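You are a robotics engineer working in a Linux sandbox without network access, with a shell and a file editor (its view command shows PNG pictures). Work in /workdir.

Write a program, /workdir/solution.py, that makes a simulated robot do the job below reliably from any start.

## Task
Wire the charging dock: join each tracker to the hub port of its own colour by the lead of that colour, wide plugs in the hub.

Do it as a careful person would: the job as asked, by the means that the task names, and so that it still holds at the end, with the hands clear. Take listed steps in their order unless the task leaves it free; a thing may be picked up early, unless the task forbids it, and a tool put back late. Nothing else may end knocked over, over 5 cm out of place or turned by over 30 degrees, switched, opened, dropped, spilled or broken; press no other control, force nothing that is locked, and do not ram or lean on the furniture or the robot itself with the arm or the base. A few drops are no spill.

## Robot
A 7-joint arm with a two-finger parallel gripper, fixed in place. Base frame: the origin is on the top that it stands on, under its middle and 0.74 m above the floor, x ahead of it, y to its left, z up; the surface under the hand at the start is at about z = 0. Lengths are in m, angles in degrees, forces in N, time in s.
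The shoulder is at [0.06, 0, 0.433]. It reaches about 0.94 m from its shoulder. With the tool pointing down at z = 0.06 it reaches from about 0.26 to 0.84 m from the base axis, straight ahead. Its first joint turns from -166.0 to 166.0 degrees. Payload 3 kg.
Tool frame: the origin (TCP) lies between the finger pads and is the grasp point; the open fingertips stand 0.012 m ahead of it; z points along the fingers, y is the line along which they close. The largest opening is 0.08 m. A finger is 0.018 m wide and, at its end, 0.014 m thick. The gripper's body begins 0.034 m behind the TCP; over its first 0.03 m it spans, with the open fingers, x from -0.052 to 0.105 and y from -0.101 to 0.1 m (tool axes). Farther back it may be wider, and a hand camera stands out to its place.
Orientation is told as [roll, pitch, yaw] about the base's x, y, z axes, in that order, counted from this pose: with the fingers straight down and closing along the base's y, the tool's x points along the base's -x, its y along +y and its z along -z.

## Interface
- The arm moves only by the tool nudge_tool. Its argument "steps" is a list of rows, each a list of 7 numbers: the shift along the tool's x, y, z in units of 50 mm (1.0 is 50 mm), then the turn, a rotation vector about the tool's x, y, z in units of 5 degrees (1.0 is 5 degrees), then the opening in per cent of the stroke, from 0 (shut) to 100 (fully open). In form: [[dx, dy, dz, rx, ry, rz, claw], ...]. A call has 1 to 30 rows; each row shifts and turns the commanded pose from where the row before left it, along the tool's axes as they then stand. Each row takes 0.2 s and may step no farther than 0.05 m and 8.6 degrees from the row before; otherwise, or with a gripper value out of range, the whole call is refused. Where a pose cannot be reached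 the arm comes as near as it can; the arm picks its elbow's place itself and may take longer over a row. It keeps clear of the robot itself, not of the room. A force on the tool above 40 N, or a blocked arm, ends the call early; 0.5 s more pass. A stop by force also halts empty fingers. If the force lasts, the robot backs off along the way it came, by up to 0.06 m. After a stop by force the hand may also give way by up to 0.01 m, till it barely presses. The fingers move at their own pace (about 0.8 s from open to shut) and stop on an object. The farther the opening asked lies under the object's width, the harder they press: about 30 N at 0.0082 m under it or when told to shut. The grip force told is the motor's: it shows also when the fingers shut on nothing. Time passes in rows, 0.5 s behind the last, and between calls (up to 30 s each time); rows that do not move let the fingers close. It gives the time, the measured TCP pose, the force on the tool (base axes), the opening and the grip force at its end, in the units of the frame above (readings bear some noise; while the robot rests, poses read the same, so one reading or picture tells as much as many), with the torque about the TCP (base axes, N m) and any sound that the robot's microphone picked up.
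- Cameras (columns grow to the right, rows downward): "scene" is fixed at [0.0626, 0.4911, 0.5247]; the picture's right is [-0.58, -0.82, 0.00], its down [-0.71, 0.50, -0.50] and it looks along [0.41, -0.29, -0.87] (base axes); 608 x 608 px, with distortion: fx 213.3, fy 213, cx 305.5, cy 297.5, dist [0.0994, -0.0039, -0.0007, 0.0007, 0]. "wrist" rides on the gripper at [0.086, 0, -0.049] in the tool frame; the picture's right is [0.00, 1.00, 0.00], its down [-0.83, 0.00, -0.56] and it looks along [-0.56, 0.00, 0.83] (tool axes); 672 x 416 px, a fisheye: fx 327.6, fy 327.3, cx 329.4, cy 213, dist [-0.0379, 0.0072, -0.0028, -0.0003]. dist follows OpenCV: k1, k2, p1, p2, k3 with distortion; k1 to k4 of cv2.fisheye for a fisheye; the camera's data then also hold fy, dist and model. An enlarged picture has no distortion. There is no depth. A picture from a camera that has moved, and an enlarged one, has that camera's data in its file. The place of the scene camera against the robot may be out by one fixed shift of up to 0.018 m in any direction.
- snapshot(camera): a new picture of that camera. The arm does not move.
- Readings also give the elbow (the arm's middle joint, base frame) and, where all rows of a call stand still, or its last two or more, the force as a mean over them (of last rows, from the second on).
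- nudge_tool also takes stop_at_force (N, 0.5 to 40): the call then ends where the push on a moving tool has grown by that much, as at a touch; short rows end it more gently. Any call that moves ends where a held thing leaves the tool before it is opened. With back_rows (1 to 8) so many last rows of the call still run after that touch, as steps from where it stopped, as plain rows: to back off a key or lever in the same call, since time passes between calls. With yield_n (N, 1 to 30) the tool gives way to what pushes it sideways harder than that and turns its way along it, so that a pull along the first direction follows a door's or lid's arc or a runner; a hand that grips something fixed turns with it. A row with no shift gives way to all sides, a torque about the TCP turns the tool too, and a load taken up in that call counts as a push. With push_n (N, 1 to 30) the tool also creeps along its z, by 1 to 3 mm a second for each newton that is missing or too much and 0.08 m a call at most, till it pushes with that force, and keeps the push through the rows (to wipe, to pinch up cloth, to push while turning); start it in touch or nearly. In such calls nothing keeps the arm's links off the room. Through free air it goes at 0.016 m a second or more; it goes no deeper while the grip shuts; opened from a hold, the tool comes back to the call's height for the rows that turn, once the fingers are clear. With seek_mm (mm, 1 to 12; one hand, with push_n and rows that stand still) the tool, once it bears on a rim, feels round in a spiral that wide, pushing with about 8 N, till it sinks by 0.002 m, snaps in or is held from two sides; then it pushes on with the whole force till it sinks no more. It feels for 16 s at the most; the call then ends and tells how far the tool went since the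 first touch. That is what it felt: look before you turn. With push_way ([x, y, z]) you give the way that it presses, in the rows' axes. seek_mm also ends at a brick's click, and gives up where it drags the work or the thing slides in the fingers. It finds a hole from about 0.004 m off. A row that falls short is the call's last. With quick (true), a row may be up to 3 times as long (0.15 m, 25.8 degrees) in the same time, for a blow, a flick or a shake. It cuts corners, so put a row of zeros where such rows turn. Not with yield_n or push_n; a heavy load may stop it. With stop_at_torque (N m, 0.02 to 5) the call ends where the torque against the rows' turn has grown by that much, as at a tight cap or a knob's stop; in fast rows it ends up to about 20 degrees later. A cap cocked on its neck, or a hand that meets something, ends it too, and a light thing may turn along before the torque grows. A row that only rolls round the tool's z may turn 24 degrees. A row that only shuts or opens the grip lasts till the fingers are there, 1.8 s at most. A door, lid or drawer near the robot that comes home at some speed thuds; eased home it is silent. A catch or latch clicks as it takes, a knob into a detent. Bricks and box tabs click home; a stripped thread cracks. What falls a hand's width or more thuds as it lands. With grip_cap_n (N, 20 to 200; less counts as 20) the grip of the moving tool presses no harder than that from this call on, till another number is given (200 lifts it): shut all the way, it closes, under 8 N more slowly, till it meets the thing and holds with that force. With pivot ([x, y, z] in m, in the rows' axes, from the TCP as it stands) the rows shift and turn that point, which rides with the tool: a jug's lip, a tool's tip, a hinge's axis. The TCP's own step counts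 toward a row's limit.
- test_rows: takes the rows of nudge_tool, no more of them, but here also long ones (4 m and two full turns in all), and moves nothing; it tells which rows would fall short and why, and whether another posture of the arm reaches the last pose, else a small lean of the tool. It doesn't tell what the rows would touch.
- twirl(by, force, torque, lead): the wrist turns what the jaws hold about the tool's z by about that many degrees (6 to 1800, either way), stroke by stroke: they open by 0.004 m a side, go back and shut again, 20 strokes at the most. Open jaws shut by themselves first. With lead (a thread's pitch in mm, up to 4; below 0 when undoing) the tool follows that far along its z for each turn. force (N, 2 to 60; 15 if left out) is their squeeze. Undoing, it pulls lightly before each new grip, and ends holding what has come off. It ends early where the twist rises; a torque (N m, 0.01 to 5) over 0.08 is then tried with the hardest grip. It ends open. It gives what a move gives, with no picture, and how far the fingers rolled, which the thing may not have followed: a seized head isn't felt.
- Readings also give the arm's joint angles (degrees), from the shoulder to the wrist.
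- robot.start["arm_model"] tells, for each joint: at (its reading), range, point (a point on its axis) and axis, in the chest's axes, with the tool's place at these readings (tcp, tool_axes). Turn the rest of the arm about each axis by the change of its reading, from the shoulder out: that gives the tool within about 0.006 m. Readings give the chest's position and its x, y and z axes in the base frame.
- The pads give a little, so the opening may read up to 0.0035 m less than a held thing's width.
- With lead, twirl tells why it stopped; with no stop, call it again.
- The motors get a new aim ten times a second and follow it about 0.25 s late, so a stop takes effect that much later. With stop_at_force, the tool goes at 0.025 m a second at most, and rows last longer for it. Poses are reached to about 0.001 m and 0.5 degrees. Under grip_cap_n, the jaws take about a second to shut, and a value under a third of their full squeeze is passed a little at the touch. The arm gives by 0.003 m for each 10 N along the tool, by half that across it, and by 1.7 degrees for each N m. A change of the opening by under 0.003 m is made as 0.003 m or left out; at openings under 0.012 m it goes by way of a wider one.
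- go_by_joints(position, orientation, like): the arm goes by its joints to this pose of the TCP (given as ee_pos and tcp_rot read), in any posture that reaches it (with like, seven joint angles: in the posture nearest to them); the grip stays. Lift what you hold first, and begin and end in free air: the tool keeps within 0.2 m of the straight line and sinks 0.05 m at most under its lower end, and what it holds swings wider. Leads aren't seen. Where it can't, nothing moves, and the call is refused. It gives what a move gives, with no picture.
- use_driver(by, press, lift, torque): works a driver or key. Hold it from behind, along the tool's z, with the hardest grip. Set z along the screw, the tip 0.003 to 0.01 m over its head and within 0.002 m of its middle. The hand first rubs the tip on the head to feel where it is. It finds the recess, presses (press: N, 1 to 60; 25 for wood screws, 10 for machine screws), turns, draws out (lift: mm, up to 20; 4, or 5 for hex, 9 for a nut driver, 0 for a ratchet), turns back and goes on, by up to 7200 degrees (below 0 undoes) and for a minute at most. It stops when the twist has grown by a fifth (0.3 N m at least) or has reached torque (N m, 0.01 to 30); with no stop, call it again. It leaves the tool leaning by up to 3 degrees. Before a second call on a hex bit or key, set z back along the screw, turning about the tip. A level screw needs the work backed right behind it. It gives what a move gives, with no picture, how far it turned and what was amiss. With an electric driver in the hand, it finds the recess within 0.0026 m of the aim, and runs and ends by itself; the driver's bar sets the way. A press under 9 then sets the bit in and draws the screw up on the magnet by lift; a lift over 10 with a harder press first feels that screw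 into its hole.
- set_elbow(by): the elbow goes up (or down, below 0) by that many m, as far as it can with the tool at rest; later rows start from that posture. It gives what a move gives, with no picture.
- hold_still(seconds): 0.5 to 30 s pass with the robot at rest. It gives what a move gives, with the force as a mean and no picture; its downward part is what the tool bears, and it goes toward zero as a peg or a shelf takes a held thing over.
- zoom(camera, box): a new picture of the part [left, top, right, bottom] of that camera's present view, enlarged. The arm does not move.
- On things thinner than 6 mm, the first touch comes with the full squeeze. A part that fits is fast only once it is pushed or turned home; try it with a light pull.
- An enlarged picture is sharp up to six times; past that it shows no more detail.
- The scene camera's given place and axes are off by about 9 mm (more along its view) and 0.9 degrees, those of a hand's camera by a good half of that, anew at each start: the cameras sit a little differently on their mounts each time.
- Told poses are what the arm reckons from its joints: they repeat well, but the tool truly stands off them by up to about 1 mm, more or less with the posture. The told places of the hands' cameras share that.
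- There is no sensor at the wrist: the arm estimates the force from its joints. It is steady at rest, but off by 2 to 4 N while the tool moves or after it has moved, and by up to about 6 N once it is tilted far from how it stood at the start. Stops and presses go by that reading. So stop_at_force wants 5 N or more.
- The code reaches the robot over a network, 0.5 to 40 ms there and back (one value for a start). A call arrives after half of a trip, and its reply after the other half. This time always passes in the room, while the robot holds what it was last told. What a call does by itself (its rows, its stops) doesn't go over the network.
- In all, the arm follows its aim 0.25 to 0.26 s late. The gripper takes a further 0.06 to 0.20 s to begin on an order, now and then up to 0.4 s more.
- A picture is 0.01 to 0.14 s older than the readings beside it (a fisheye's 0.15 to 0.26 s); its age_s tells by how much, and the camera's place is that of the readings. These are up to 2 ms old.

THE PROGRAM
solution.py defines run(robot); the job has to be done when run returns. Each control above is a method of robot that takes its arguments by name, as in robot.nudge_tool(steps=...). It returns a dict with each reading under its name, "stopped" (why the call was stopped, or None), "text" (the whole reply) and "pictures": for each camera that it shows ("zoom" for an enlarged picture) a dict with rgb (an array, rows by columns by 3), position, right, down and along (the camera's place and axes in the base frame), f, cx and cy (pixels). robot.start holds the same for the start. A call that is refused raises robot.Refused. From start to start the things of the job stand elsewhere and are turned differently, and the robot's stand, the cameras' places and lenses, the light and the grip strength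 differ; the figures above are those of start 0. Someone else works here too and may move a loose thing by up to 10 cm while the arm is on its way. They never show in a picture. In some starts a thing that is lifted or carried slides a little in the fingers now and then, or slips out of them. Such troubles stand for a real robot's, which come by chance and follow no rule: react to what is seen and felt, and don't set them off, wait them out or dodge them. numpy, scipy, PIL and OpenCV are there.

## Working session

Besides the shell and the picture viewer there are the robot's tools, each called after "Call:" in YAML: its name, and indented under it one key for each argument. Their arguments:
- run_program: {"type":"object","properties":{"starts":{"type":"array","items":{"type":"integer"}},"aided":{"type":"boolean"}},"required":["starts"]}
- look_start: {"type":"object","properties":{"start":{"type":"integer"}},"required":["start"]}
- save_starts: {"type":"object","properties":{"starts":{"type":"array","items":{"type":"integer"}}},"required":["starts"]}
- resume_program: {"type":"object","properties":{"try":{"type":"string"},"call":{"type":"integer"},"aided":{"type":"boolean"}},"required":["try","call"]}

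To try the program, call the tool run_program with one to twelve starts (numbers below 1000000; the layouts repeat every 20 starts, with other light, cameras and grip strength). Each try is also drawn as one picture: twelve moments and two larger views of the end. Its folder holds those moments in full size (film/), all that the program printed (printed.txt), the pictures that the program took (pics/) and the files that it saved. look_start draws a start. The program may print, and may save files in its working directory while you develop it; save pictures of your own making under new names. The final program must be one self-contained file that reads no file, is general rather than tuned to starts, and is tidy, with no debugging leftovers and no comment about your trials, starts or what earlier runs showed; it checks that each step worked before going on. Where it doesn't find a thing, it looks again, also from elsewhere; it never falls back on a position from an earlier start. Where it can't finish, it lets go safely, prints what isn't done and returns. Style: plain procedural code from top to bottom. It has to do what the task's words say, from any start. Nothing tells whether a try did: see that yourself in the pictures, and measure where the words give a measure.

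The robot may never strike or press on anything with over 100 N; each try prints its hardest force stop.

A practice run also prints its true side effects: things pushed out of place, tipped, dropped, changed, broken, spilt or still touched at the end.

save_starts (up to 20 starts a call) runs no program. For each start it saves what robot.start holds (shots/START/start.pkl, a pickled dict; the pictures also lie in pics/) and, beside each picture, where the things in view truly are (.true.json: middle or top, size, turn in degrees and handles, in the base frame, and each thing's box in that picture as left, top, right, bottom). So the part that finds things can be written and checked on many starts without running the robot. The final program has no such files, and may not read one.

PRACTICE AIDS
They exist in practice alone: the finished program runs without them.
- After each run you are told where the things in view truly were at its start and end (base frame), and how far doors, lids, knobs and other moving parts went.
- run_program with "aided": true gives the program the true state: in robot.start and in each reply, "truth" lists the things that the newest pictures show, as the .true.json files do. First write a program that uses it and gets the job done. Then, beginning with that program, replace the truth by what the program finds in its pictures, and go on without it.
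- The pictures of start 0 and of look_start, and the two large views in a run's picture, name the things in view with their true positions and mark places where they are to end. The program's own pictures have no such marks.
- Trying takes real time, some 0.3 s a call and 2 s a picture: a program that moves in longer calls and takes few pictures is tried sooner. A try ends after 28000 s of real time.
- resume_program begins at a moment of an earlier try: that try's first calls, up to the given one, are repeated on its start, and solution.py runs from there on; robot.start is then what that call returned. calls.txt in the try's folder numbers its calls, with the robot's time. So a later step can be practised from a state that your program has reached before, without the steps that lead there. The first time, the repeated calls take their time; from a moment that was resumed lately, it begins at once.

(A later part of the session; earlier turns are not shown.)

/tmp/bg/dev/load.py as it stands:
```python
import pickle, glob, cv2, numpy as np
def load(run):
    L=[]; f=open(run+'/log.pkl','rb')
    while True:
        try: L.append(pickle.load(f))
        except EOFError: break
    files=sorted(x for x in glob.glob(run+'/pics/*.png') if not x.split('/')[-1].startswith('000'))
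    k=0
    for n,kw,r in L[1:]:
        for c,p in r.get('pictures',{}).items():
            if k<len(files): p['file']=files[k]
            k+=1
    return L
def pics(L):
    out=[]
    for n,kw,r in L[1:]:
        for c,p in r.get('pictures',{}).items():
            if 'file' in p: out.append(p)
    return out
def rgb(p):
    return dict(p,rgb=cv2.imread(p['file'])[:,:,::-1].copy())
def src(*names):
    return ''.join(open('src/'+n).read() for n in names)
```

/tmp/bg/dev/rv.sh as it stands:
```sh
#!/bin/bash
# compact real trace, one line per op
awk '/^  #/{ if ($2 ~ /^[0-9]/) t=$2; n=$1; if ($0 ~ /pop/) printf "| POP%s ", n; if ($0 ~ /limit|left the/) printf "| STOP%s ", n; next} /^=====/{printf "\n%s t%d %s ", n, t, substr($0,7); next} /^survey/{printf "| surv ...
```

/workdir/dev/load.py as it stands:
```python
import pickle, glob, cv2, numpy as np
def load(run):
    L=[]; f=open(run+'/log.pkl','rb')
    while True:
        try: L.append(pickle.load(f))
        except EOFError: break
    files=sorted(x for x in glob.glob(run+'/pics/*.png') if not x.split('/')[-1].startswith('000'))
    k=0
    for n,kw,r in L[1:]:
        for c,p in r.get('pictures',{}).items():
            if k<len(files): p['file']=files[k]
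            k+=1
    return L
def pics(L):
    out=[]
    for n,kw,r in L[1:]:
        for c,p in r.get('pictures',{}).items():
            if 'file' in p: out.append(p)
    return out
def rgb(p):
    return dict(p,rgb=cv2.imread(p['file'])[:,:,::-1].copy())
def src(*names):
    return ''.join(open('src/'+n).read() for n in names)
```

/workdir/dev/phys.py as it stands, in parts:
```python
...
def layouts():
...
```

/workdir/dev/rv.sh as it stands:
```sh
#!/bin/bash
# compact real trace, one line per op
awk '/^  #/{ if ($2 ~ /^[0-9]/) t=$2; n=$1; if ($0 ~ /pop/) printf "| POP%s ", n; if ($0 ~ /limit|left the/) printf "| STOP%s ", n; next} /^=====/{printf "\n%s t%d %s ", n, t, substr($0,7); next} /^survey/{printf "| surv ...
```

```bash
cd /workdir; cat src/d_plugs.py; cat dev/harness.py; cat dev/ord.sh; cat dev/rs.sh; cat /tmp/ed.py
```

```text
# ---------------------------------------------------------------- seeing plugs

def plug_frames(poses):
    """For poses (x, y, z, yaw, pitch) of a plug's body: its axes toward the tip, to the side and up, as rows."""
    cy, sy, cp, sp = np.cos(poses[..., 3]), np.sin(poses[..., 3]), np.cos(poses[..., 4]), np.sin(poses[..., 4])
    return np.stack([np.stack(row, -1) for row in ((cp * cy, cp * sy, sp), (-sy, cy, 0 * cy), (-sp * cy, -sp * sy, cp))], -2)


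@functools.lru_cache(maxsize=None)
def plug_outline(width, thickness, pinch=0.0):
    """Points on the outline of a plug's body and collar, for each side that it is seen from, and their normals.

    Pinch is how much of the body's rear half the pads hide on either side."""
    half, top = width / 2, thickness / 2 - 0.0008
    points = np.zeros((3, 3, 32, 3))
    for ahead, aside in itertools.product((-1, 0, 1), repeat=2):
        marks = []
        for side in (-1, 1):
            level = -top if side == aside else top
            marks += [(a, side * (half - pinch * (a < 0.002)), level) for a in np.linspace(-0.011, 0.011, 7)]
            marks += [(a, side * (0.0034 + (a - SHOULDER) / 9), 0) for a in (-0.016, -0.018, -0.020)]
            marks += [(SHOULDER, side * (half - b), -top if ahead < 0 else top) for b in (0.0014, 0.0018, 0.0022)]
            marks += [(-SHOULDER, side * b * half, 0.0005 if ahead > 0 else top) for b in (0.15, 0.4, 0.6)]
        points[ahead + 1, aside + 1] = marks
    normals = [normal for side in (-1, 1) for normal in [(0, side, 0)] * 10 + [(-1, 0, 0)] * 3 + [(1, 0, 0)] * 3]
    return points, np.array(normals, float)


def plug_scores(view, evidence, outline, poses, gap, either_way=False):
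    """How well the picture shows a plug at each pose, up to 1, by probes that gap inside and outside its outline."""
    frames = plug_frames(poses)
    toward = np.einsum("nij,nj->ni", frames, unit(view["centre"] - poses[:, :3]))
    facing = (toward[:, :2] > 0.1).astype(int) - (toward[:, :2] < -0.1) + 1
    points, normals = outline[0][facing[:, 0], facing[:, 1]], outline[1]
    probes = np.concatenate([points - normals * gap, points + normals * gap], 1)
    inner, outer = np.split(sample(evidence, project(view, probes @ frames + poses[:, None, :3])), 2, 1)
    contrast = np.abs(inner - outer) if either_way else inner - outer
    return np.tanh(1.5 * np.maximum(contrast, -0.2)).mean(1) / np.tanh(1.5)


def softened(view, evidence, point, blur):
    """The part of the evidence round a point, blurred by that length, with the view that belongs to it."""
    scale = view["focal"] / ((point - view["centre"]) @ view["axes"][:, 2])
    shrink = max(1.0, blur * scale / 2)
    half = int(0.04 * scale / shrink)
    corner = project(view, point) - half * shrink
    part = cv2.warpAffine(evidence, np.c_[np.eye(2) * shrink, corner], (2 * half, 2 * half),
                          flags=cv2.INTER_LINEAR | cv2.WARP_INVERSE_MAP, borderMode=cv2.BORDER_REPLICATE)
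    part_view = dict(view, focal=view["focal"] / shrink, cx=(view["cx"] - corner[0]) / shrink, cy=(view["cy"] - corner[1]) / shrink)
    return part_view, cv2.GaussianBlur(part, (0, 0), max(0.3, blur * scale / shrink))


def level_play(x, y, yaw):
    """The likely changes of a plug's pose that keep it level, as rows."""
    return np.array([[x, 0, 0, 0, 0], [0, y, 0, 0, 0], [0, 0, 0, yaw, 0]])


def fit_plug(view, evidence, outline, first, play, gaps, stiffness=0.0, either_way=False):
    """The best pose that the rows of play lead to from the first one, by random search in a shrinking cloud: (score, pose)."""
    random = np.random.default_rng(0)
    middle, spread, pose = np.zeros(len(play)), np.eye(len(play)), first
    for gap in gaps:
        soft = softened(view, evidence, pose[:3], 0.5 * gap)
        for _ in range(2):
            shares = random.multivariate_normal(middle, spread, 50 * len(play), method="eigh")
            scores = plug_scores(*soft, outline, first + shares @ play, gap, either_way)
            best = shares[np.argsort(stiffness * (shares ** 2).sum(1) - scores)[:len(shares) // 10]]
            middle, spread = best.mean(0), 0.3 * spread + np.cov(best.T)
        pose = first + middle @ play
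    return float(plug_scores(view, evidence, outline, pose[None], 0.0008, either_way)[0]), pose


def lead_evidence(view, distance):
    """For each colour a picture that is 0 on the bench and about 1 on a lead of that colour at that distance."""
    scale = view["focal"] / distance
    image = cv2.GaussianBlur(balanced(view["rgb"]), (0, 0), 0.7)
    hue, strength = hue_and_strength(image)
    strength = np.maximum(strength - 0.08, 0)
    near = np.ones((int(0.0015 * scale) | 1,) * 2, np.uint8)
    coloured = strength / np.maximum(cv2.dilate(strength, near), 0.25)
    evidence = {name: coloured * near_hue(hue, name) for name in HUES}
    light = np.log(image.min(2) + 8)
    size = max(8, int(len(light) / scale / 0.002))
    small, taken = (cv2.resize(a, (size, size), interpolation=cv2.INTER_AREA) for a in (light, coloured))
    bench = np.maximum(cv2.morphologyEx(small + 9 * (taken > 0.1).astype(np.float32), cv2.MORPH_OPEN, np.ones((13, 13), np.uint8)),
                       cv2.medianBlur((small * 40).astype(np.uint8), 21) / np.float32(40))
    above = np.maximum(light - cv2.resize(bench, light.shape[::-1]) - 0.03, 0) * (strength < 0.1)
    evidence["white"] = above / np.maximum(cv2.dilate(above, near), 0.13)
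    evidence["light"] = light / 0.2
    return evidence


def white_cords(light, coloured, scale):
    """A picture that is about 1 on thin bright lines with darker, colourless bench on both sides."""
    shrink = min(1.0, 1 / (0.0006 * scale))
    small, taken = (cv2.resize(a, None, fx=shrink, fy=shrink, interpolation=cv2.INTER_AREA) for a in (light, coloured))
    taken = 5 * np.minimum(taken * 4, 1)
    y, x = np.mgrid[-14:15, -14:15] / (scale * shrink)
    ridge = np.zeros_like(small)
    for angle in np.arange(10) * np.pi / 10:
        along, across = x * np.cos(angle) + y * np.sin(angle), y * np.cos(angle) - x * np.sin(angle)
        strips = [np.exp(-(along / 0.003) ** 2 - ((across - offset) / 0.0006) ** 2) for offset in (0, -0.0034, 0.0034)]
        middle, left, right = (cv2.filter2D(small + sign * taken, -1, strip / strip.sum()) for strip, sign in zip(strips, (-1, 1, 1)))
        ridge = np.maximum(ridge, middle - np.maximum(left, right))
    return np.minimum(cv2.resize(ridge, light.shape[::-1]) / 0.675, 1)


def hide(view, image, corners):
    """Blank the part of a picture that a convex body with these corners covers."""
    pixels = np.clip(project(view, np.asarray(corners)), -8000, 8000).astype(np.int32)
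    cv2.fillConvexPoly(image, cv2.convexHull(pixels), 0)


def box_corners(xs, ys, zs):
    return np.array(list(itertools.product(xs, ys, zs)), float)


def bench_evidence(view):
    """The evidence of a picture from above. Its layer clear is 0 where the dock or the hand hides the bench.

    Under cords it has a layer for each colour that leaves out the bench's pale patches, and with them the white plugs."""
    evidence = lead_evidence(view, view["centre"][2])
    clear = np.ones_like(evidence["light"])
    hide(view, clear, box_corners((-0.30, 0.30), (-0.2, 0.0005), (0, HUB_TOP)))
    hide(view, clear, box_corners((-0.05, 0.011), (-0.11, 0.11), (-0.03, 0.013)) @ view["tool_axes"].T + view["tool"])
    cords = {name: evidence[name] * clear for name in HUES}
    cords["white"] = clear * white_cords(evidence["light"], np.max([evidence[name] for name in HUES], 0), view["focal"] / view["centre"][2])
    return dict(evidence, clear=clear, cords=cords)


def find_plugs(view, evidence, colour, seats):
    """The loose plugs that the evidence of one colour shows; seats are the places of this colour's seated plugs."""
    loose = evidence[colour] * evidence["clear"]
    for x in seats:
        hide(view, loose, box_corners((x - 0.009, x + 0.009), (0, 0.032), (0.030, 0.038)))
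    scale = view["focal"] / view["centre"][2]
    solid = (cv2.GaussianBlur(loose, (0, 0), 0.0006 * scale) > 0.5).astype(np.uint8)
    depth = cv2.distanceTransform(solid, cv2.DIST_L2, 3) / scale
    turns, shifts = (g.ravel() for g in np.meshgrid(np.radians(np.arange(0, 360, 10)), np.arange(-3, 4) * 0.003))
    thinner = 0.0004 + 1.2 / scale if colour == "white" else -0.0004
    found = []
    for _ in range(10 if colour == "white" else 4):
        row, column = np.unravel_index(depth.argmax(), depth.shape)
        if depth[row, column] < 0.0034:
            break
        cv2.circle(depth, (int(column), int(row)), int(0.016 * scale), 0, -1)
        point = on_level(view, [column, row], 0.007)
        poses = np.c_[point[:2] + shifts[:, None] * np.c_[np.cos(turns), np.sin(turns)], 0 * turns + LYING_Z, turns, 0 * turns]
        soft = softened(view, loose, point, 0.001)
        fits = {}
        for shape, (width, thickness) in BODY.items():
            outline = plug_outline(round(width - thinner, 4), thickness)
            scores = plug_scores(*soft, outline, poses, 0.002)
            fits[shape] = (0.0, None)
            if scores.max() > 0.4:
                fits[shape] = fit_plug(view, loose, outline, poses[scores.argmax()], level_play(0.0015, 0.0015, 0.08), (0.0012, 0.0006))
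        shape = max(fits, key=lambda name: fits[name][0])
        if fits[shape][0] > 0.4:
            found.append({"colour": colour, "score": fits[shape][0], "pose": fits[shape][1], "on edge": shape == "on edge",
                          "wideness": fits["wide"][0] - fits["narrow"][0]})
    return found


def hanging(places):
    """The places, each at the height at which a cord from a seated plug would pass it."""
    return np.concatenate([places[..., :2], np.interp(places[..., 1:2], (0.045, 0.09, 0.16), (PORT_Z, 0.025, 0.005))], -1)


def lying(places):
    return np.concatenate([places[..., :2], np.full_like(places[..., :1], 0.004)], -1)


def cord_layer(view, evidence, colour, without):
    """The evidence of one colour's cord, blanked along these places."""
    layer = evidence["cords"][colour].copy()
    for place in without:
        hide(view, layer, place + box_corners((-0.0035, 0.0035), (-0.0035, 0.0035), (0,)))
    return layer


def follow_cord(view, evidence, colour, pose, level, length, without=()):
    """Trace the cord of a plug at this pose, up to a long gap: its places, its directions, and where it is seen."""
    soft = cv2.GaussianBlur(cord_layer(view, evidence, colour, without), (0, 0), 0.001 * view["focal"] / view["centre"][2])
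    rear = pose[:3] + COLLAR_END * heading(pose[3])
    start = on_level(view, project(view, rear), level(rear)[2])
    bends = np.linspace(-0.24, 0.24, 7)
    paths, scores = np.array([[[start[0], start[1], pose[3] + np.pi, 1.0]]]), np.zeros(1)
    for _ in range(int(length / CORD_STEP)):
        angles = (paths[:, -1, 2:3] + bends).ravel()
        places = np.repeat(paths[:, -1, :2], len(bends), 0) + CORD_STEP * np.c_[np.cos(angles), np.sin(angles)]
        pixels = project(view, level(places))
        in_view = in_picture(view, pixels) & (sample(evidence["clear"], pixels) > 0.5)
        seen = sample(soft, pixels) * in_view
        totals = (scores[:, None] - 3 * bends ** 2).ravel() + np.where(in_view, np.minimum(seen, 0.8), 0.4 * (places[:, 1] > 0.01))
        order = np.argsort(-totals)
        unlike = np.unique(np.round(np.c_[places / 0.0015, angles / 0.08])[order], axis=0, return_index=True)[1]
        kept = order[np.sort(unlike)[:400]]
        paths, scores = np.concatenate([paths[kept // len(bends)], np.c_[places, angles, seen][kept, None]], 1), totals[kept]
    shown = np.flatnonzero(paths[0, :, 3] > 0.45)
    path = paths[0, :shown[np.argmax(np.diff(shown, append=np.inf) > 10)] + 1]
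    return level(path[:, :2]), path[:, 2], path[:, 3] > 0.45


import pickle as _pickle, time as _time
_inner = run
np.set_printoptions(suppress=True, linewidth=200, legacy='1.25')
LOG = []
class _Spy:
    def __init__(s, robot):
        s._r = robot; s.start = robot.start; s.Refused = robot.Refused; s.n = 0; s.truth = {}
        s.f = open('log.pkl', 'wb'); _pickle.dump(('start', {}, robot.start), s.f); s.keep(robot.start)
    def keep(s, r):
        for t in r.get('truth', []) or []: s.truth[t['name']] = t
    def __getattr__(s, name):
        f = getattr(s._r, name)
        def call(**kw):
            r = f(**kw); s.n += 1; s.keep(r)
            q = dict(r); q['pictures'] = {c: {k: v for k, v in p.items() if k != 'rgb'} for c, p in r.get('pictures', {}).items()}
            _pickle.dump((name, kw, q), s.f); s.f.flush()
            if 'ee_pos' in r:
                print('  #%d' % s.n, r['t'], r['ee_pos'], r['tcp_rot'], 'F', r['force'], 'w', r['gripper_width'], r['grasp_force'], [round(j) for j in r['joint angles']], r.get('heard', ''), r['stopped'] or '', file=s.out)
            else: print('  #%d' % s.n, name, kw if name != 'test_rows' else r['text'], file=s.out)
            s.out.flush()
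            return r
        return call
def run(robot):
    import builtins
    spy = _Spy(robot); spy.out = open('trace.txt', 'w'); plain = builtins.print
    def both(*a, **k):
        if 'file' in k: return plain(*a, **k)
        plain(*a, file=spy.out); spy.out.flush()
        if str(a[0]).startswith(('Not', 'All')): plain(*a)
    globals()['print'] = both
    t0 = _time.time()
    try: _inner(spy)
    finally: plain('real s', round(_time.time() - t0), 'cpu', round(_time.process_time(), 1))
#!/bin/bash
# ord.sh NAME "order" starts...
cd /workdir; n=$1; o=$2; shift 2
if [ -n "$o" ]; then export SET="$SET
ORDER='$o'.split(); next_plug=lambda bench: min((p for p in bench['plugs'] if bench['tries'][port_of(p)]<MOST_TRIES), key=lambda p: ORDER.index(p['colour'][0]+p['kind'][0])+10*(bench['tries'][port_of(p)]//4), default=None)"; fi
LIMIT=${LIMIT:-420} python3 dev/fake.py /tmp/$n "$@" > /tmp/$n.log 2>&1
#!/bin/bash
# shorter real trace
dev/rv.sh $1 2000 | sed -E 's/\| in hand (wide|narrow) ([0-9.]+) \[[^]]*\] ([0-9.]+) \[[^ ]+ [^ ]+ [^ ]+ [^ ]+ ([^]]*)\]/| ih \2 \3 p\4/g; s/seek snap ([-0-9.]+) \[[^]]*\]/SNAP/g; s/stopped in row [0-9]+: the force on the tool changed[^[]*\[[^]]*\]/stop/g; s/\| seat [a-z]+ [a-z]+ ([0-9.]+) \[[^ ]+ ([^ ]+) [^ ]+ ([^ ]+) [^]]*\]/| s \1 \2 \3/g; s/^\| calibration.*//' | cut -c1-${2:-330}
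def sub(f,a,b):
    s=open(f).read(); assert s.count(a)==1,(f,a,s.count(a)); open(f,'w').write(s.replace(a,b))
```

```bash
cd /workdir; ls runs runs/* | tail -40; dev/rs.sh runs/$(ls runs | tail -1) 2>/dev/null | head -5; ls dev
```

```text
runs/022_start115:
calls.txt
film
film.png
log.pkl
pics
printed.txt
solution.py
trace.txt

runs/022_start116:
calls.txt
film
film.png
log.pkl
pics
printed.txt
solution.py
trace.txt

runs/022_start117:
calls.txt
film
film.png
log.pkl
pics
printed.txt
solution.py
trace.txt

runs/022_start118:
calls.txt
film
film.png
log.pkl
pics
printed.txt
solution.py
trace.txt

#22 t28 green narrow 0.97 [-63. 86.1] 23 -0.55 | grip body at 0 tilt 25 open 18 price 0.05 | ih 0.89 0.88 p-0.5 | press False True 0.0113 [-1.3, 12.3, -1.5] | short 3.2 | press True True 0.0041 [-3.5, 26.5, -0.1] | s 0.79 -1.6 -12.2 
#41 t55 green wide 0.95 [-26.9 105.6] 67 0.26 | grip body at 0 tilt 14 open 22 price 0.00 | ih 0.87 0.87 p-27.4 | press False True 0.0151 [-1.0, 12.3, -2.4] | short 1.3 | s 0.96 0.3 -22.9 | s 0.96 0.4 -25.2 
#58 t82 green wide proud | press False 0.0051 [-0.9, -3.0, 1.0] | s 0.91 -1. 3.6 | s 0.9 -1.2 1.9 
#70 t97 green wide proud | press False 0.0054 [-1.8, -0.4, 0.5] | s 0.9 -1.5 8.2 | s 0.91 -1.3 4.8 
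a.png
b.png
ba0.py
ba1.py
cal.py
cv.py
det.py
e1.py
e10.py
e2.py
e3.py
e4.py
e5.py
e6.py
e7.py
e8.py
e9.py
ex1.py
fake.py
ff.py
fit.py
flat.py
fv.sh
harness.py
hub.py
ih2.py
ih3.py
inhand.py
ins.py
ins2.py
ins3.py
lay.py
layouts.pkl
lib0.py
load.py
m_scene0.png
m_scene1.png
m_wrist0.png
m_wrist1.png
mk.sh
mont.py
ord.sh
phys.py
pl0.py
pl1.py
rp.py
rs.sh
rv.sh
sec.py
show.py
src_013
src_014
src_015
src_017
src_018
src_019
src_022
stub.py
sv.py
t1.py
t10.py
t2.py
t3.py
t4.py
t5.py
t6.py
t7.py
t8.py
t9.py
top0.py
tr.py
x0.py
x1.py
x2.py
y0.py
y1.py
zm.py
```

```bash
cd /workdir; cat dev/lay.py; python3 dev/lay.py | head -60; cat dev/fake.py | head -220
```

```text
import json,glob,pickle,sys; sys.path.insert(0,'dev')
from load import *
exec(src('a_base.py','b_arm.py','c_dock.py'))
def layout(s):
    d={}
    for f in glob.glob(f'shots/{s}/pics/*.true.json'):
        j=json.load(open(f))
        L=j if isinstance(j,list) else [v for v in j.values() if isinstance(v,list)][0]
        for t in L: d[t['name']]=t
    st=pickle.load(open(f'shots/{s}/start.pkl','rb'))
    hub=find_hub(make_view(st['pictures']['wrist'])) or find_hub(make_view(st['pictures']['scene']))
    if not hub: return d,0,0,{'order':['?']}
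    m=hub['middle']; hx=min((0.275,0.325,0.375),key=lambda x:abs(x-m[0])); fy=min((0.221,0.271),key=lambda y:abs(y-m[1]-0.012))
    return d,hx,fy,hub
if __name__=='__main__':
  for s in range(20):
    d,hx,fy,hub=layout(s); o=f'{s:2d} {hx} {fy} '+''.join(c[0] for c in hub['order'])
    for c in ('white','blue','green','yellow','red'):
        o+=' |'+c[0]
        for k in ('narrow','wide'):
            t=d.get(f'{k} {c} plug')
            o+=' (%4d %3d %3d)'%((t['centre'][0]-hx)*1000,(t['centre'][1]-fy)*1000,(t['yaw']+360)%360-180) if t else ' (            )'
    print(o,[ (k,round((t['centre'][0]-hx)*1000),round((t['centre'][1]-fy)*1000)) for k,t in d.items() if 'plug' not in k and 'lead' not in k])
 0 0.275 0.271 grywb |w (-295  52   5) (-235  56   5) |b (-180 111  -8) (-133 107  -7) |g ( -70  65  14) ( -11  74  17) |y (  88  50 -27) ( 141  22 -27) |r ( 188 117 -22) ( 243  92 -22) []
 1 0.375 0.271 grywb |w (-277  57  -3) (-218  52  -3) |b (-168 131 -25) (-120  63 -21) |g ( -72  84  15) ( -14  99  16) |y (  51  81   6) ( 110  86   6) |r ( 173  61  -7) ( 232  51  -7) []
 2 0 0 ? |w ( -14 374   2) (  46 375   2) |b (  83 356   1) ( 143 356   1) |g ( 202 364 -35) ( 250 329 -35) |y ( 382 319  -9) ( 441 309  -9) |r ( 351 439   0) ( 411 438   0) []
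 3 0.325 0.221 grywb |w (-305  80  16) (-247  97  16) |b (-192 104 -18) (-136  84 -18) |g ( -81  45   2) ( -21  45   2) |y (  32  20   4) (  92  22   4) |r ( 148  96 -29) ( 201  64 -29) [('cooler', -433, 172)]
 4 0 0 ? |w (  76 317 -19) ( 132 296 -19) |b ( 214 317   4) ( 274 320   4) |g ( 292 385 -20) ( 347 373 -25) |y ( 408 315   8) ( 467 322  12) |r ( 522 352 -17) ( 579 333 -17) []
 5 0 0 ? |w (  76 338  28) ( 129 365  28) |b ( 179 323   7) ( 239 329   7) |g ( 297 344   0) ( 357 343   0) |y ( 412 412 -38) ( 458 375 -31) |r ( 528 326   1) ( 588 329   4) []
 6 0 0 ? |w (   6 272  31) (  58 302  31) |b ( 155 287 -10) ( 214 276 -10) |g ( 264 267 -13) ( 313 246 -10) |y ( 370 249  25) ( 419 288  29) |r ( 516 247  35) ( 566 281  35) []
 7 0.375 0.271 grywb |w (-230  42 -15) (-172  25 -15) |b (-160  91  17) (-101 108  17) |g ( -52  78  -1) (   7  76  -1) |y (  48  57  -1) ( 108  54   2) |r ( 151  29  33) ( 195  72  28) [('cooler', -433, 172)]
 8 0.275 0.221 grywb |w (-285  43  21) (-228  62  21) |b (-177 125 -17) (-120 107 -17) |g (  36  39   3) (  96  41   3) |y ( -37 122  -5) (  21 116  -5) |r (  84 143  10) ( 143 151  10) [('cooler', -433, 172)]
 9 0 0 ? |w ( -17 258  33) (  34 290  33) |b ( 158 277 -20) ( 212 248 -26) |g ( 226 314   8) ( 280 328   6) |y ( 330 322 -11) ( 389 309 -11) |r ( 433 316  -5) ( 493 309  -5) []
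10 0.375 0.271 grywb |w (-303  85  13) (-244  97  13) |b ( -90  98  -9) ( -31  88  -9) |g (   8  36 -11) (  67  23 -11) |y (  32 118 -11) (  92 104 -11) |r ( 147 108 -32) ( 196  75 -32) []
11 0.375 0.271 grywb |w (-309  40  13) (-250  52  13) |b (-172  45  26) (-117  71  26) |g (  33  47   2) (  93  48   2) |y ( -30 143  16) (  28 159  16) |r ( 182  92   4) ( 242  95   4) [('cooler', -434, 172)]
12 0.375 0.271 grywb |w (-271 138  17) (-213 154  17) |b (-182  44  -2) (-122  41  -2) |g ( -19  29  -4) (  39  24  -4) |y (  66  97 -18) ( 121  79 -14) |r ( 180  56  17) ( 232  89  18) []
13 0.375 0.271 grywb |w (-264 133 -26) (-211 104 -26) |b (-158  85   5) ( -99  91   9) |g (  13  41  16) (  71  56  16) |y ( -27 169 -24) (  25 137 -24) |r (  77 132  16) ( 134 149  16) [('cooler', -433, 172)]
14 0 0 ? |w (  79 364  36) ( 128 398  36) |b ( 212 340 -11) ( 270 327 -11) |g ( 306 353   0) ( 366 352   0) |y ( 469 313  -5) ( 529 306  -5) |r ( 510 399  -2) ( 570 395  -2) []
15 0.325 0.271 grywb |w (-279 132 -26) (-225 104 -26) |b (-152  47   5) ( -92  52   5) |g ( -40  50 -11) (  18  37 -13) |y (  81  20  14) ( 140  35  16) |r ( 184  62  13) ( 242  73  13) [('cooler', -433, 172)]
16 0 0 ? |w (  54 342  21) ( 110 363  21) |b ( 227 305 -12) ( 285 292 -12) |g ( 321 296  -1) ( 381 294  -1) |y ( 451 310 -10) ( 510 298 -10) |r ( 544 376   1) ( 604 376   1) []
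17 0 0 ? |w (  80 337 -19) ( 136 316 -19) |b ( 208 332   0) ( 268 330   0) |g ( 316 305  10) ( 375 314  10) |y ( 436 391 -10) ( 489 362  -8) |r ( 542 371  27) ( 595 400  29) []
18 0.375 0.271 grywb |w (-284 121 -14) (-227 104  -6) |b (-168 115   4) (-122 108   1) |g ( -63  86  23) (  -8 108  25) |y (  73  65 -28) ( 125  36 -28) |r (  69 159   3) ( 129 160   3) []
19 0.375 0.271 grywb |w (-273  96  30) (-221 126  30) |b (-169  80  14) (-109  94  14) |g (  25  62  21) (  79  90  18) |y ( -30 145   8) (  31 153  10) |r ( 148 112  34) ( 197 144  34) []
"""Run the program's sources on my own cable model. usage: fake.py OUTDIR START..."""
import sys; sys.path.insert(0,'dev')
import os; os.environ['OMP_NUM_THREADS']=os.environ['OPENBLAS_NUM_THREADS']='1'
from phys import *
import contextlib,traceback
np.set_printoptions(suppress=True,linewidth=170,legacy='1.25')
class Robot:
    Refused=Exception; has=False
    def __init__(s,n):
        rg=np.random.default_rng(n); f=rg.uniform(.8,1.25) if n>=20 else 1
        s.w=w=World(n,seed=n//20*n,EI=PAR['EI']*f); s.o=np.array([w.hx,w.fy,0]); s.p,s.A=w.pose(); s.t=0; s.n=0; s.op=.03; s.film=[]; s.hard=0; s.stiff=set(); s.start=s.rep(); s.pops=0
    def rep(s,stopped=None,quiet=False):
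        w=s.w; p,A=w.pose(); F=w.force(); s.n+=1; wd=w.width(); wd=wd-.0007 if s.op==0 and wd>.008 else wd-.0008 if s.op==0 and wd>.004 else max(wd-.002,.0015*s.has) if s.op==0 else wd
        r=dict(t=round(s.t,1),ee_pos=(p+s.o).tolist(),tcp_rot=Rot.from_matrix(A@TD).as_euler('xyz',degrees=True).tolist(),force=F.tolist(),gripper_width=round(wd,4),stopped=stopped,text='')
        if w.heard: r['heard']=w.heard; s.pops+=w.heard.count('pop')
        print('  #%d %.0f'%(s.n,s.t),(p*1000).round(1),np.round(r['tcp_rot']),'F',F.round(),'w',round(wd*1000,1),w.heard,stopped or ''); w.heard=''; return r
    def test_rows(s,steps):
        A=s.A; ok=True; h=None
        for r in steps:
            A=A@Rot.from_rotvec(np.radians(np.array(r[3:6])*5)).as_matrix(); g=np.degrees(np.arctan2(A[1,0],A[0,0]))
            h=(g+252)%360-252 if h is None else h+(g-h+180)%360-180; ok&=-215<h<65
        return {'text':'every row is in reach' if ok else 'would fall short'}
    def held(s):
        w=s.w; p,A=w.pose()
        if s.op>0 or w.width()<.002: return None
        k=min(w.eq,key=lambda k:np.linalg.norm(w.plug(*k)[0]-p-A[:,2]*.008-A[:,0]*.008)); return k if np.linalg.norm(w.plug(*k)[0]-p)<.05 else None
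    def near_port(s,k):
        w=s.w; p,R=w.plug(*k); tip=p+R[:,0]*TP[k[1]]
        for q,u in PORTS.items():
            e=np.array([u,0,.034])-tip
            if q[1]==k[1] and np.hypot(e[0],e[2])<.0037 and e[1]>-.008 and R[1,0]<-.975 and abs(R[2,2])>.96: return q,e
        return None,None
    def nudge_tool(s,steps,stop_at_force=None,push_n=None,seek_mm=None,push_way=None,**o):
        assert 1<=len(steps)<=30; w=s.w; s.t+=.5; d=w.d
        if seek_mm or (stop_at_force and stop_at_force>30 and s.held() and not d.eq_active[w.eq[s.held()]]):
            s.t+=3; k=s.held(); q,e=s.near_port(k) if k else (None,None)
            if q is None or q!=k:
                w.run(.2); print('   [no port]',k,q); return s.rep()
            w.run(.2,d.ctrl[:6]+np.r_[e*[1,0,1],0,0,0]); p,R=w.plug(*k)
            w.run(.5,d.ctrl[:6]+np.r_[0,.0138-p[1],0,0,0,0],stop=lambda:np.linalg.norm(w.force())>15); w.run(.1); p,R=w.plug(*k); s.p,s.A=w.pose()
            if p[1]<.0155:
                w.fresh=k; w.m.site_quat[w.m.site('s'+k[0]+k[1]).id]=Rot.from_matrix(Rot.from_euler('z',-90,degrees=True).as_matrix()*[1,np.sign(R[2,2]),np.sign(R[2,2])]).as_quat(scalar_first=True)
                d.eq_active[w.eq[k]]=1; site=w.m.site_pos[w.m.site('s'+k[0]+k[1]).id]; site[1]=.014
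                if w.rg.random()<float(os.environ.get('STIFF',0)): s.stiff.add(k); site[1]=.017; w.run(.2,d.ctrl[:6]+np.r_[0,.003,0,0,0,0]); s.p,s.A=w.pose()
                else: w.heard+='snap'; s.stiff.discard(k)
                w.run(.1); return s.rep('it sank')
            d.ctrl[:6]=w.six(s.p,s.A); return s.rep('it sank')
        if stop_at_force and stop_at_force>30:
            k=s.held(); s.t+=2
            if k in s.stiff and w.rg.random()<.6: s.stiff.discard(k); w.m.site_pos[w.m.site('s'+k[0]+k[1]).id][1]=.014; w.fresh=k; w.heard+='snap'; w.run(.2,d.ctrl[:6]-np.r_[0,.003,0,0,0,0]); s.p,s.A=w.pose()
            return s.rep('the force on the tool changed')
        P=[]; p,A=s.p,s.A
        for r in steps:
            r=np.array(r); assert np.linalg.norm(r[:3])<=1.0001 and np.linalg.norm(r[3:6])*5<=8.6 and 0<=r[6]<=100.001,r
            p=p+A@r[:3]*.05; A=A@Rot.from_rotvec(np.radians(r[3:6]*5)).as_matrix(); P.append((p,A,r[6]*.0008,np.linalg.norm(r[:3])*.05))
        F0=w.force(); lim=lambda:np.linalg.norm(w.force())>40 or (stop_at_force and np.linalg.norm(w.force()-F0)>stop_at_force)
        shut=s.op>0 and steps[-1][6]==0
        if steps[0][6]>0: w.pinch(False)
        had=s.op==0 and w.width()>.003; ran=False; sink=np.zeros(3)
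        for p,A,op,dist in P:
            T=max(.2,dist/.025) if stop_at_force else .2
            if dist<1e-6 and abs(op-s.op)>1e-4: T=max(.2,abs(op-w.width())*10+.25)
            s.t+=T; s.op=op; here=d.qpos[w.q+2]
            if min(here,p[2])>.08 and not w.touching() and w.calm>.4: w.jump(p,A,op); s.p,s.A=p,A; continue
            if push_n: way=A@np.array(push_way if push_way is not None else [0,0,1]); sink=sink+way*np.clip(push_n-w.force()@way,-8,8)*.0002; p=p+sink
            ran=True; w.calm=0 if w.touching() else w.calm+T
            if not w.run(T*(.5 if stop_at_force else 1),w.six(p,A),op,lim):
                print('   [touch]',*{(w.m.body(w.m.geom_bodyid[c.geom[0]]).name,w.m.body(w.m.geom_bodyid[c.geom[1]]).name,tuple((c.pos*1000).round().tolist())) for c in d.contact if set(c.geom)&w.hg}); f=np.linalg.norm(w.force()); s.hard=max(s.hard,f); s.p,s.A=w.pose(); w.run(.15,w.six(s.p,s.A)); return s.rep('the force on the tool changed' if f<40 else 'passed its limit')
            s.p,s.A=p,A
            if had and op==0 and w.width()<.001: return s.rep('the held thing left the tool')
        if ran: w.run(.2,w=s.op)
        if shut: h=w.pinch(True); s.has=bool(h); print('   [held]',*h)
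        w.fresh=getattr(w,'fresh',None) if s.op==0 else None
        return s.rep()
    def snapshot(s,camera): return {'pictures':{'wrist':s.zoom(camera,[128,0,544,416])['pictures']['zoom']}}
    def zoom(s,camera,box):
        p,A=s.w.pose(); c=p+A@np.array([0.0855,0.0,-0.0495]); A=A@CAX; dx,dy=((box[0]+box[2])/2-330)/327,((box[1]+box[3])/2-213)/327; A=A@Rot.from_rotvec([-dy,dx,0]).as_matrix(); f=336/np.tan((box[2]-box[0])/2/327)
        def proj(Q): q=(Q-c)@A; return q[:,:2]/np.maximum(q[:,2:],1e-3)*f+335.5,q[:,2]
        s.t+=.7; return {'pictures':{'zoom':dict(position=c+s.o,right=A[:,0],down=A[:,1],along=A[:,2],f=f,cx=335.5,cy=335.5,rgb=s.w.paint(proj,c,(672,672),f))}}
World.calm=1
def one(out,n,code):
    t0=time.time(); G={}
    with open(f'{out}/{n}.txt','w',buffering=1) as f, contextlib.redirect_stdout(f):
        r=Robot(n); exec(compile(code,'solution.py','exec'),G); G["LIMIT"]=int(os.environ.get("LIMIT",1200)); exec(os.environ.get("SET",""),G)
        G['find_ports']=lambda arm:(G['work_from'](arm,r.o,np.eye(3)),dict(PORTS))[1]
        def in_hand(arm,bench,plug,expected,*_):
            for k in G['missing'](bench,plug['colour']):
                p,R=r.w.plug(plug['colour'],k); pose=np.r_[p,np.arctan2(R[1,0],R[0,0]),np.arcsin(R[2,0])]; e=pose-expected
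                if np.linalg.norm(e[:3])<.014 and abs(e[3])<.25 and abs(e[4])<.45 and abs(R[2,1])<.3: print('in hand',k,(e*1000).round(1)); return k,pose+r.w.rg.normal(size=5)*[.0003,.001,.001,.01,.02]
        G['see_in_hand']=in_hand
        def shot(label):
            im=r.w.top()[:,:,::-1].copy(); cv2.putText(im,f'{len(r.film)} {label}',(5,282),0,.6,(0,0,0),2); r.film.append(im)
        def pr(*a,**k):
            if str(a[0]).startswith('====='): shot(f'{a[1]} {a[2]}'); a=(a[0],len(r.film)-1)+a[1:]
            print(*a,**k)
        G['print']=pr; err=''
        try: G['run'](r)
        except Exception: traceback.print_exc(file=f); err='ERROR'
        shot('end')
    F=r.film; pickle.dump([cv2.imencode('.png',i)[1] for i in F],open(f'{out}/{n}.pkl','wb'))
    left=[c[0]+k[0] for (c,k),e in r.w.eq.items() if not r.w.d.eq_active[e] or (c,k) in r.stiff]
    print(n,'OK ' if not left else 'FAIL '+' '.join(left),err,'ops',len(F)-1,'pops',r.pops,'t %.0f hard %.0f cpu %.0f'%(r.t,r.hard,time.time()-t0),flush=True)
if __name__=='__main__':
    out=sys.argv[1]; os.makedirs(out,exist_ok=True); code=''.join(open(f).read() for f in sorted(glob.glob('src/[a-z]_*.py'))); open(out+'/code.py','w').write(code)
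    from multiprocessing import Pool
    with Pool(2,maxtasksperchild=1) as p: p.starmap(one,[(out,int(n),code) for n in sys.argv[2:]],1)
```

```bash
cd /workdir; python3 - <<'E'
import pickle,numpy as np
L=pickle.load(open('dev/layouts.pkl','rb'))
print(type(L)); 
k=list(L)[0] if isinstance(L,dict) else 0
print(L[k])
E
sed -n 1,60p dev/phys.py; python3 dev/sec.py runs/022_* runs/021_* runs/019_* 2>/dev/null | head -90
```

```text
<class 'dict'>
(0.275, 0.271, {('green', 'wide'): (-0.01100000000000001, 0.07499999999999996, np.float64(-1.2740903539558606)), ('red', 'wide'): (0.243, 0.09299999999999997, np.float64(4.328416544945937)), ('yellow', 'wide'): (0.14199999999999996, 0.022999999999999965, np.float64(4.241150082346221)), ('white', 'wide'): (-0.23500000000000001, 0.056999999999999995, np.float64(-1.4835298641951802)), ('blue', 'wide'): (-0.13300000000000003, 0.10799999999999998, np.float64(4.590215932745087)), ('green', 'narrow'): (-0.07000000000000003, 0.065, np.float64(-1.3264502315156905)), ('white', 'narrow'): (-0.29500000000000004, 0.05299999999999999, np.float64(-1.4835298641951802)), ('blue', 'narrow'): (-0.18000000000000002, 0.11199999999999999, np.float64(4.572762640225143)), ('red', 'narrow'): (0.188, 0.11699999999999999, np.float64(4.328416544945937)), ('yellow', 'narrow'): (0.08899999999999997, 0.05099999999999999, np.float64(4.241150082346221))})
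"""My own rough cable model, for comparing handling orders."""
import sys,glob,time,pickle,os; sys.path.insert(0,'dev')
import numpy as np, mujoco, cv2
from scipy.spatial.transform import Rotation as Rot
cv2.setNumThreads(1)
PORTS={('green','wide'):-0.058,('red','wide'):-0.029,('yellow','wide'):0,('white','wide'):0.029,('blue','wide'):0.058,('green','narrow'):-0.262,('white','narrow'):-0.19,('blue','narrow'):-0.118,('red','narrow'):0.118,('yellow','narrow'):0.19}
RGB={'red':(220,50,45),'yellow':(230,200,30),'green':(40,160,50),'blue':(40,100,220),'white':(235,235,235)}
CAX=np.array([[0.0,1.0,0.0],[-0.8274,0.0,-0.5616],[-0.5616,0.0,0.8274]]).T
TD=np.diag([-1.,1,-1]); W={'wide':.0079,'narrow':.0059}; TP={'wide':.0225,'narrow':.020}
PAR=dict(EI=2.8e-4,rho=0.016,plug=0.0075,mu=0.5,tau=0.08,rest=1.0,fl=0.0,N=17,L=0.34,dt=0.004,yld=float(os.environ.get('YLD',.32)))
def layouts():
    if os.path.exists('dev/layouts.pkl'): return pickle.load(open('dev/layouts.pkl','rb'))
    from lay import layout
    known={2:(.275,.271),4:(.375,.271),5:(.375,.271),6:(.325,.221),9:(.275,.221),14:(.375,.271),16:(.375,.271),17:(.375,.271)}
    out={}
    for n in range(20):
        d,hx,fy,_=layout(n); hx,fy=known.get(n,(hx,fy))
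        out[n]=(hx,fy,{(c,k):(d[f'{k} {c} plug']['centre'][0]-hx,d[f'{k} {c} plug']['centre'][1]-fy,np.radians(d[f'{k} {c} plug']['yaw']+90)) for c,k in PORTS})
    pickle.dump(out,open('dev/layouts.pkl','wb')); return out
def plug_xml(c,k,s,P):
    w=W[k]; m=P['plug']
    return f'<geom name="{c}{k}" type="box" size=".013 {w} .0045" mass="{m}" class="l"/><geom type="box" pos="{s*(TP[k]+.013)/2} 0 0" size="{(TP[k]-.013)/2} {w-.002} .002" mass="{m/5}" class="t"/><geom type="capsule" fromto="{-s*.014} 0 0 {-s*.020} 0 0" size=".0027" mass="{m/10}" class="l"/>'
def build(cols,hx,fy,P):
    N=P['N']; l=P['L']/N; k=P['EI']/l; x=''; eq=''
    for c in cols:
        s=f'<body name="{c}wide"><freejoint/>'+plug_xml(c,'wide',-1,P)
        J=f'<joint type="ball" stiffness="{k}" damping="{k*P["tau"]}" frictionloss="{P["fl"]}" armature="2e-7" %s/>'
        for i in range(N): s+=f'<body name="{c}{i}" pos="{.0225 if i==0 else l} 0 0">'+J%''+f'<geom type="capsule" fromto="0 0 0 {l} 0 0" size=".0018" mass="{P["rho"]*l}" class="l"/>'
        s+=f'<body name="{c}narrow" pos="{l+.0225} 0 0">'+J%'pos="-.0225 0 0"'+plug_xml(c,'narrow',1,P)+'</body>'*(N+2); x+=s
        for kk in W: eq+=f'<weld name="{c}{kk}" site1="s{c}{kk}" site2="p{c}{kk}" active="false" solref=".008 1" solimp=".9995 .9999 .001" torquescale="1"/>'
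        x=x.replace(f'<geom name="{c}wide"',f'<site name="p{c}wide" euler="0 0 180"/><geom name="{c}wide"').replace(f'<geom name="{c}narrow"',f'<site name="p{c}narrow"/><geom name="{c}narrow"')
        x+=''.join(f'<site name="s{c}{kk}" pos="{PORTS[c,kk]} .0140 .034" euler="0 0 -90"/>' for kk in W)
    dock='<geom class="d" pos="0 -.0505 .028" size=".078 .05 .028"/><geom class="d" pos="-.036 -.03 .003" size=".265 .036 .003"/>'+''.join(f'<geom class="d" pos="{u} -.0325 .028" size=".032 .032 .027"/>' for (c,kk),u in PORTS.items() if kk=='narrow')
    dock+=f'<geom class="d" pos="-.433 .172 .053" size=".045 .043 .053"/><geom class="d" pos="-.48 .1 .005" size=".135 .12 .005"/><geom class="d" pos="{.055-hx} {.12-fy} .08" size=".1 .1 .02"/>'
    fing=''.join(f'<body name="f{s}" gravcomp="1"><joint name="f{s}" type="slide" axis="0 {s} 0" range="0 .04" damping="60" armature="1"/><geom class="h" pos="0 {s*.007} .003" size=".009 .007 .009"/><geom class="h" pos="0 {s*.0115} -.020" size=".0095 .009 .014" friction=".4"/></body>' for s in (-1,1))
    return mujoco.MjModel.from_xml_string(f'''<mujoco><size memory="60M"/><option timestep="{P['dt']}" integrator="implicitfast" cone="elliptic" impratio="5" iterations="25" tolerance="1e-6" jacobian="sparse"/>
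<default><geom solref=".004 1" solimp=".97 .995 .0005" friction="{P['mu']} .003 .0001"/><default class="l"><geom contype="1" conaffinity="15"/></default><default class="t"><geom contype="8" conaffinity="0"/></default>
<default class="d"><geom type="box" contype="2" conaffinity="0"/></default><default class="h"><geom type="box" contype="4" conaffinity="10" friction="1.0 .005 .0001" condim="4" mass=".03" priority="1" solimp=".995 .9995 .0005"/></default></default>
<worldbody><geom name="table" type="box" pos="-.21 -.1 -.05" size=".5 .35 .05" contype="3" conaffinity="8"/><geom type="plane" pos="0 0 -.74" size="3 3 1" contype="2" conaffinity="8"/>{dock}{x}
<body name="hand" gravcomp="1">{''.join(f'<joint name="{n}" type="slide" axis="{a}" damping="250"/>' for n,a in zip("xyz",("1 0 0","0 1 0","0 0 1")))}{''.join(f'<joint name="{n}" axis="{a}" damping="1.8" armature=".01"/>' for n,a in zip("cba",("0 0 1","0 1 0","1 0 0")))}
<inertial pos="0 0 0" mass="1" diaginertia=".003 .003 .003"/><body name="tool" quat="0 0 1 0" gravcomp="1"><geom class="h" pos="0 0 -.064" size=".024 .1 .03" friction=".4"/><geom class="h" pos=".092 0 -.060" size=".016 .022 .012" euler="0 -34 0" friction=".4"/>{fing}</body></body></worldbody>
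<equality>{eq}{''.join(f'<weld name="g{i}" body1="tool" body2="{cols[0]}wide" active="false" solref=".008 1" solimp=".998 .9995 .001" torquescale=".05"/>' for i in range(3))}<joint joint1="f1" joint2="f-1" solref=".004 1" solimp=".99 .999 .001"/></equality>
<actuator>{''.join(f'<position joint="{n}" kp="5000"/>' for n in "xyz")}{''.join(f'<position joint="{n}" kp="34"/>' for n in "cba")}<position joint="f1" kp="6000" forcerange="-12 12"/></actuator></mujoco>''')
class World:
    def __init__(s,n,seed=0,cols=None,**par):
        s.P=P=dict(PAR,**par); s.hx,s.fy,pl=layouts()[n%20]; s.cols=cols or list(RGB); s.rg=rg=np.random.default_rng(seed)
        s.m=m=build(s.cols,s.hx,s.fy,P); s.d=d=mujoco.MjData(m); N=P['N']; l=P['L']/N
        for j,c in enumerate(rg.permutation(s.cols)):
            x,y,h=pl[c,'wide']; a=m.jnt_qposadr[m.body(c+'wide').jntadr[0]]
            if seed: x,y=x+rg.normal()*.004,max(y+rg.normal()*.004,.03)
            d.qpos[a:a+3]=x,y,.005+.0065*j; d.qpos[a+3:a+7]=np.cos((h+np.pi)/2),0,0,np.sin((h+np.pi)/2)
            ang=np.clip(((np.arange(N)+.5)*l-(P['L']-.094)/2)/.03,0,np.pi); dd=np.diff(np.r_[0,ang,np.pi])
            for i,t in enumerate(dd):
                d.qpos[a+7+4*i:a+11+4*i]=np.cos(t/2),0,0,np.sin(t/2); t*=P['rest']; m.qpos_spring[a+7+4*i:a+11+4*i]=np.cos(t/2),0,0,np.sin(t/2)
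        s.q=m.joint('x').qposadr[0]; s.v=m.joint('x').dofadr[0]; s.eq={(c,k):m.equality(c+k).id for c in s.cols for k in W}; s.heard=''
        s.hg=set(np.where(m.geom_contype==4)[0]); s.ip=s.v; s.pull={k:0 for k in s.eq}; s.hold={k:rg.uniform(9,16) for k in s.eq}
        s.jump(np.array([0,.15,.2]),Rot.from_euler('ZYX',[90,30,0],degrees=True).as_matrix()@TD,.03); s.run(.6)
    def six(s,p,A):
        e=Rot.from_matrix(A@TD).as_euler('ZYX'); e[0]=(e[0]+np.radians(60))%(2*np.pi)-np.radians(60); return np.r_[p,e]
    def jump(s,p,A,w):
019_83   yellow narrow pre 0 other 0 from [33 22  4] mate [93 23  4] gap -97 -> [ 99  24   5 -28  90] edge 0 ops 1
022_107  yellow narrow pre 0 other 0 from [49 58 -1] mate [109  55   2] gap -81 -> [111  55   6 -46  86] edge 0 ops 1
019_98   yellow narrow pre 3 other 2 from [ 58  61 -11] mate [114  55 -10] gap -76 -> [121  46   5 -26  90] edge 0 ops 99
022_109  yellow narrow pre 0 other 0 from [ 55 101 -11] mate [114  88 -11] gap -76 -> [109  91   5 -58  86] edge 0 ops 1
022_117  yellow narrow pre 0 other 0 from [ 61 120 -10] mate [114  91  -8] gap -76 -> [143  78   6 -18  85] edge 0 ops 1
022_117  red    narrow pre 2 other 2 from [161 114  -7] mate [187  98 -32] gap 69 -> [193  78   5  24  90] edge 0 ops 1
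022_107  red    narrow pre 0 other 2 from [151  30  33] mate [196  73  28] gap 78 -> [199  71   5  36  90] edge 0 ops 1
019_83   red    narrow pre 0 other 6 from [149  96 -29] mate [201  65 -29] gap 83 -> [198  59   5  15  90] edge 0 ops 1
022_109  red    narrow pre 0 other 2 from [158  95  -5] mate [218  88  -5] gap 100 -> [216  84   5  25  90] edge 0 ops 1
022_116  red    narrow pre 0 other 2 from [169 105   1] mate [229 105   1] gap 111 -> [227 100   5  33  90] edge 0 ops 1
019_91   red    narrow pre 0 other 2 from [182  93   4] mate [242  96   4] gap 124 -> [240  91   5  34  90] edge 0 ops 1
022_100  red    narrow pre 0 other 2 from [188 117 -22] mate [243  93 -22] gap 125 -> [239  85   5  35  90] edge 0 ops 1
022_115  red    narrow pre 0 other 3 from [184  62  13] mate [243  74  13] gap 125 -> [242  73   5  26  90] edge 0 ops 1
019_88   red    wide   pre 0 other 2 from [144 151  10] mate [106 141  14] gap -135 -> [108 131   5  91  90] edge 0 ops 1
022_114  red    wide   pre 6 other 2 from [205  92   5] mate [ 90 150 -82] gap -119 -> [ 90 148   8  15  90] edge 0 ops 8
019_93   red    wide   pre 0 other 3 from [134 150  16] mate [ 80 130  14] gap -109 -> [ 80 131   5  14  90] edge 0 ops 2
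022_102  yellow wide   pre 0 other 2 from [166  38  -8] mate [108  49  -9] gap -108 -> [  95   47    6 -145   90] edge 1 ops 3
019_82   red    wide   pre 2 other 0 from [140 123 -13] mate [ 78 165 -13] gap -107 -> [  36  184    5 -117   90] edge 0 ops 1
022_102  red    wide   pre 2 other 0 from [140 123  -9] mate [ 78 166 -12] gap -107 -> [  13  202    5 -139   90] edge 0 ops 1
019_98   red    wide   pre 2 other 0 from [155 145   6] mate [ 70 158  -8] gap -99 -> [ 11 194   5 -93  90] edge 0 ops 1
022_118  red    wide   pre 0 other 2 from [129 161   3] mate [ 68 160   3] gap -97 -> [ 46 134   5 110  90] edge 0 ops 1
022_114  yellow wide   pre 0 other 0 from [154  35  -5] mate [94 42 -5] gap -94 -> [ 78  37   6 164  90] edge 1 ops 4
022_100  yellow wide   pre 0 other 0 from [142  23 -27] mate [ 89  51 -27] gap -89 -> [69 51  5 51 90] edge 0 ops 1
019_82   yellow wide   pre 0 other 2 from [148  26 -14] mate [87 49  4] gap -87 -> [  76   46    7 -178   90] edge 1 ops 99
022_115  yellow wide   pre 0 other 0 from [140  36  16] mate [82 21 14] gap -82 -> [79 22  5 33 90] edge 0 ops 1
022_116  yellow wide   pre 0 other 0 from [135  27 -10] mate [ 76  38 -10] gap -76 -> [69 37  5 42 90] edge 0 ops 1
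022_118  yellow wide   pre 0 other 0 from [125  37 -28] mate [ 73  65 -28] gap -73 -> [ 60  67   6 153  90] edge 1 ops 2
019_91   yellow wide   pre 4 other 0 from [ 68 145  11] mate [-27 142  -3] gap 27 -> [-67 118   5 -41  90] edge 0 ops 1
019_93   yellow wide   pre 0 other 0 from [ 25 138 -24] mate [-27 170 -24] gap 27 -> [-72 154   5 -47  90] edge 0 ops 1
019_88   yellow wide   pre 1 other 0 from [ 25 108   2] mate [-37 122  -4] gap 37 -> [-66 103   5 -37  90] edge 0 ops 1
```

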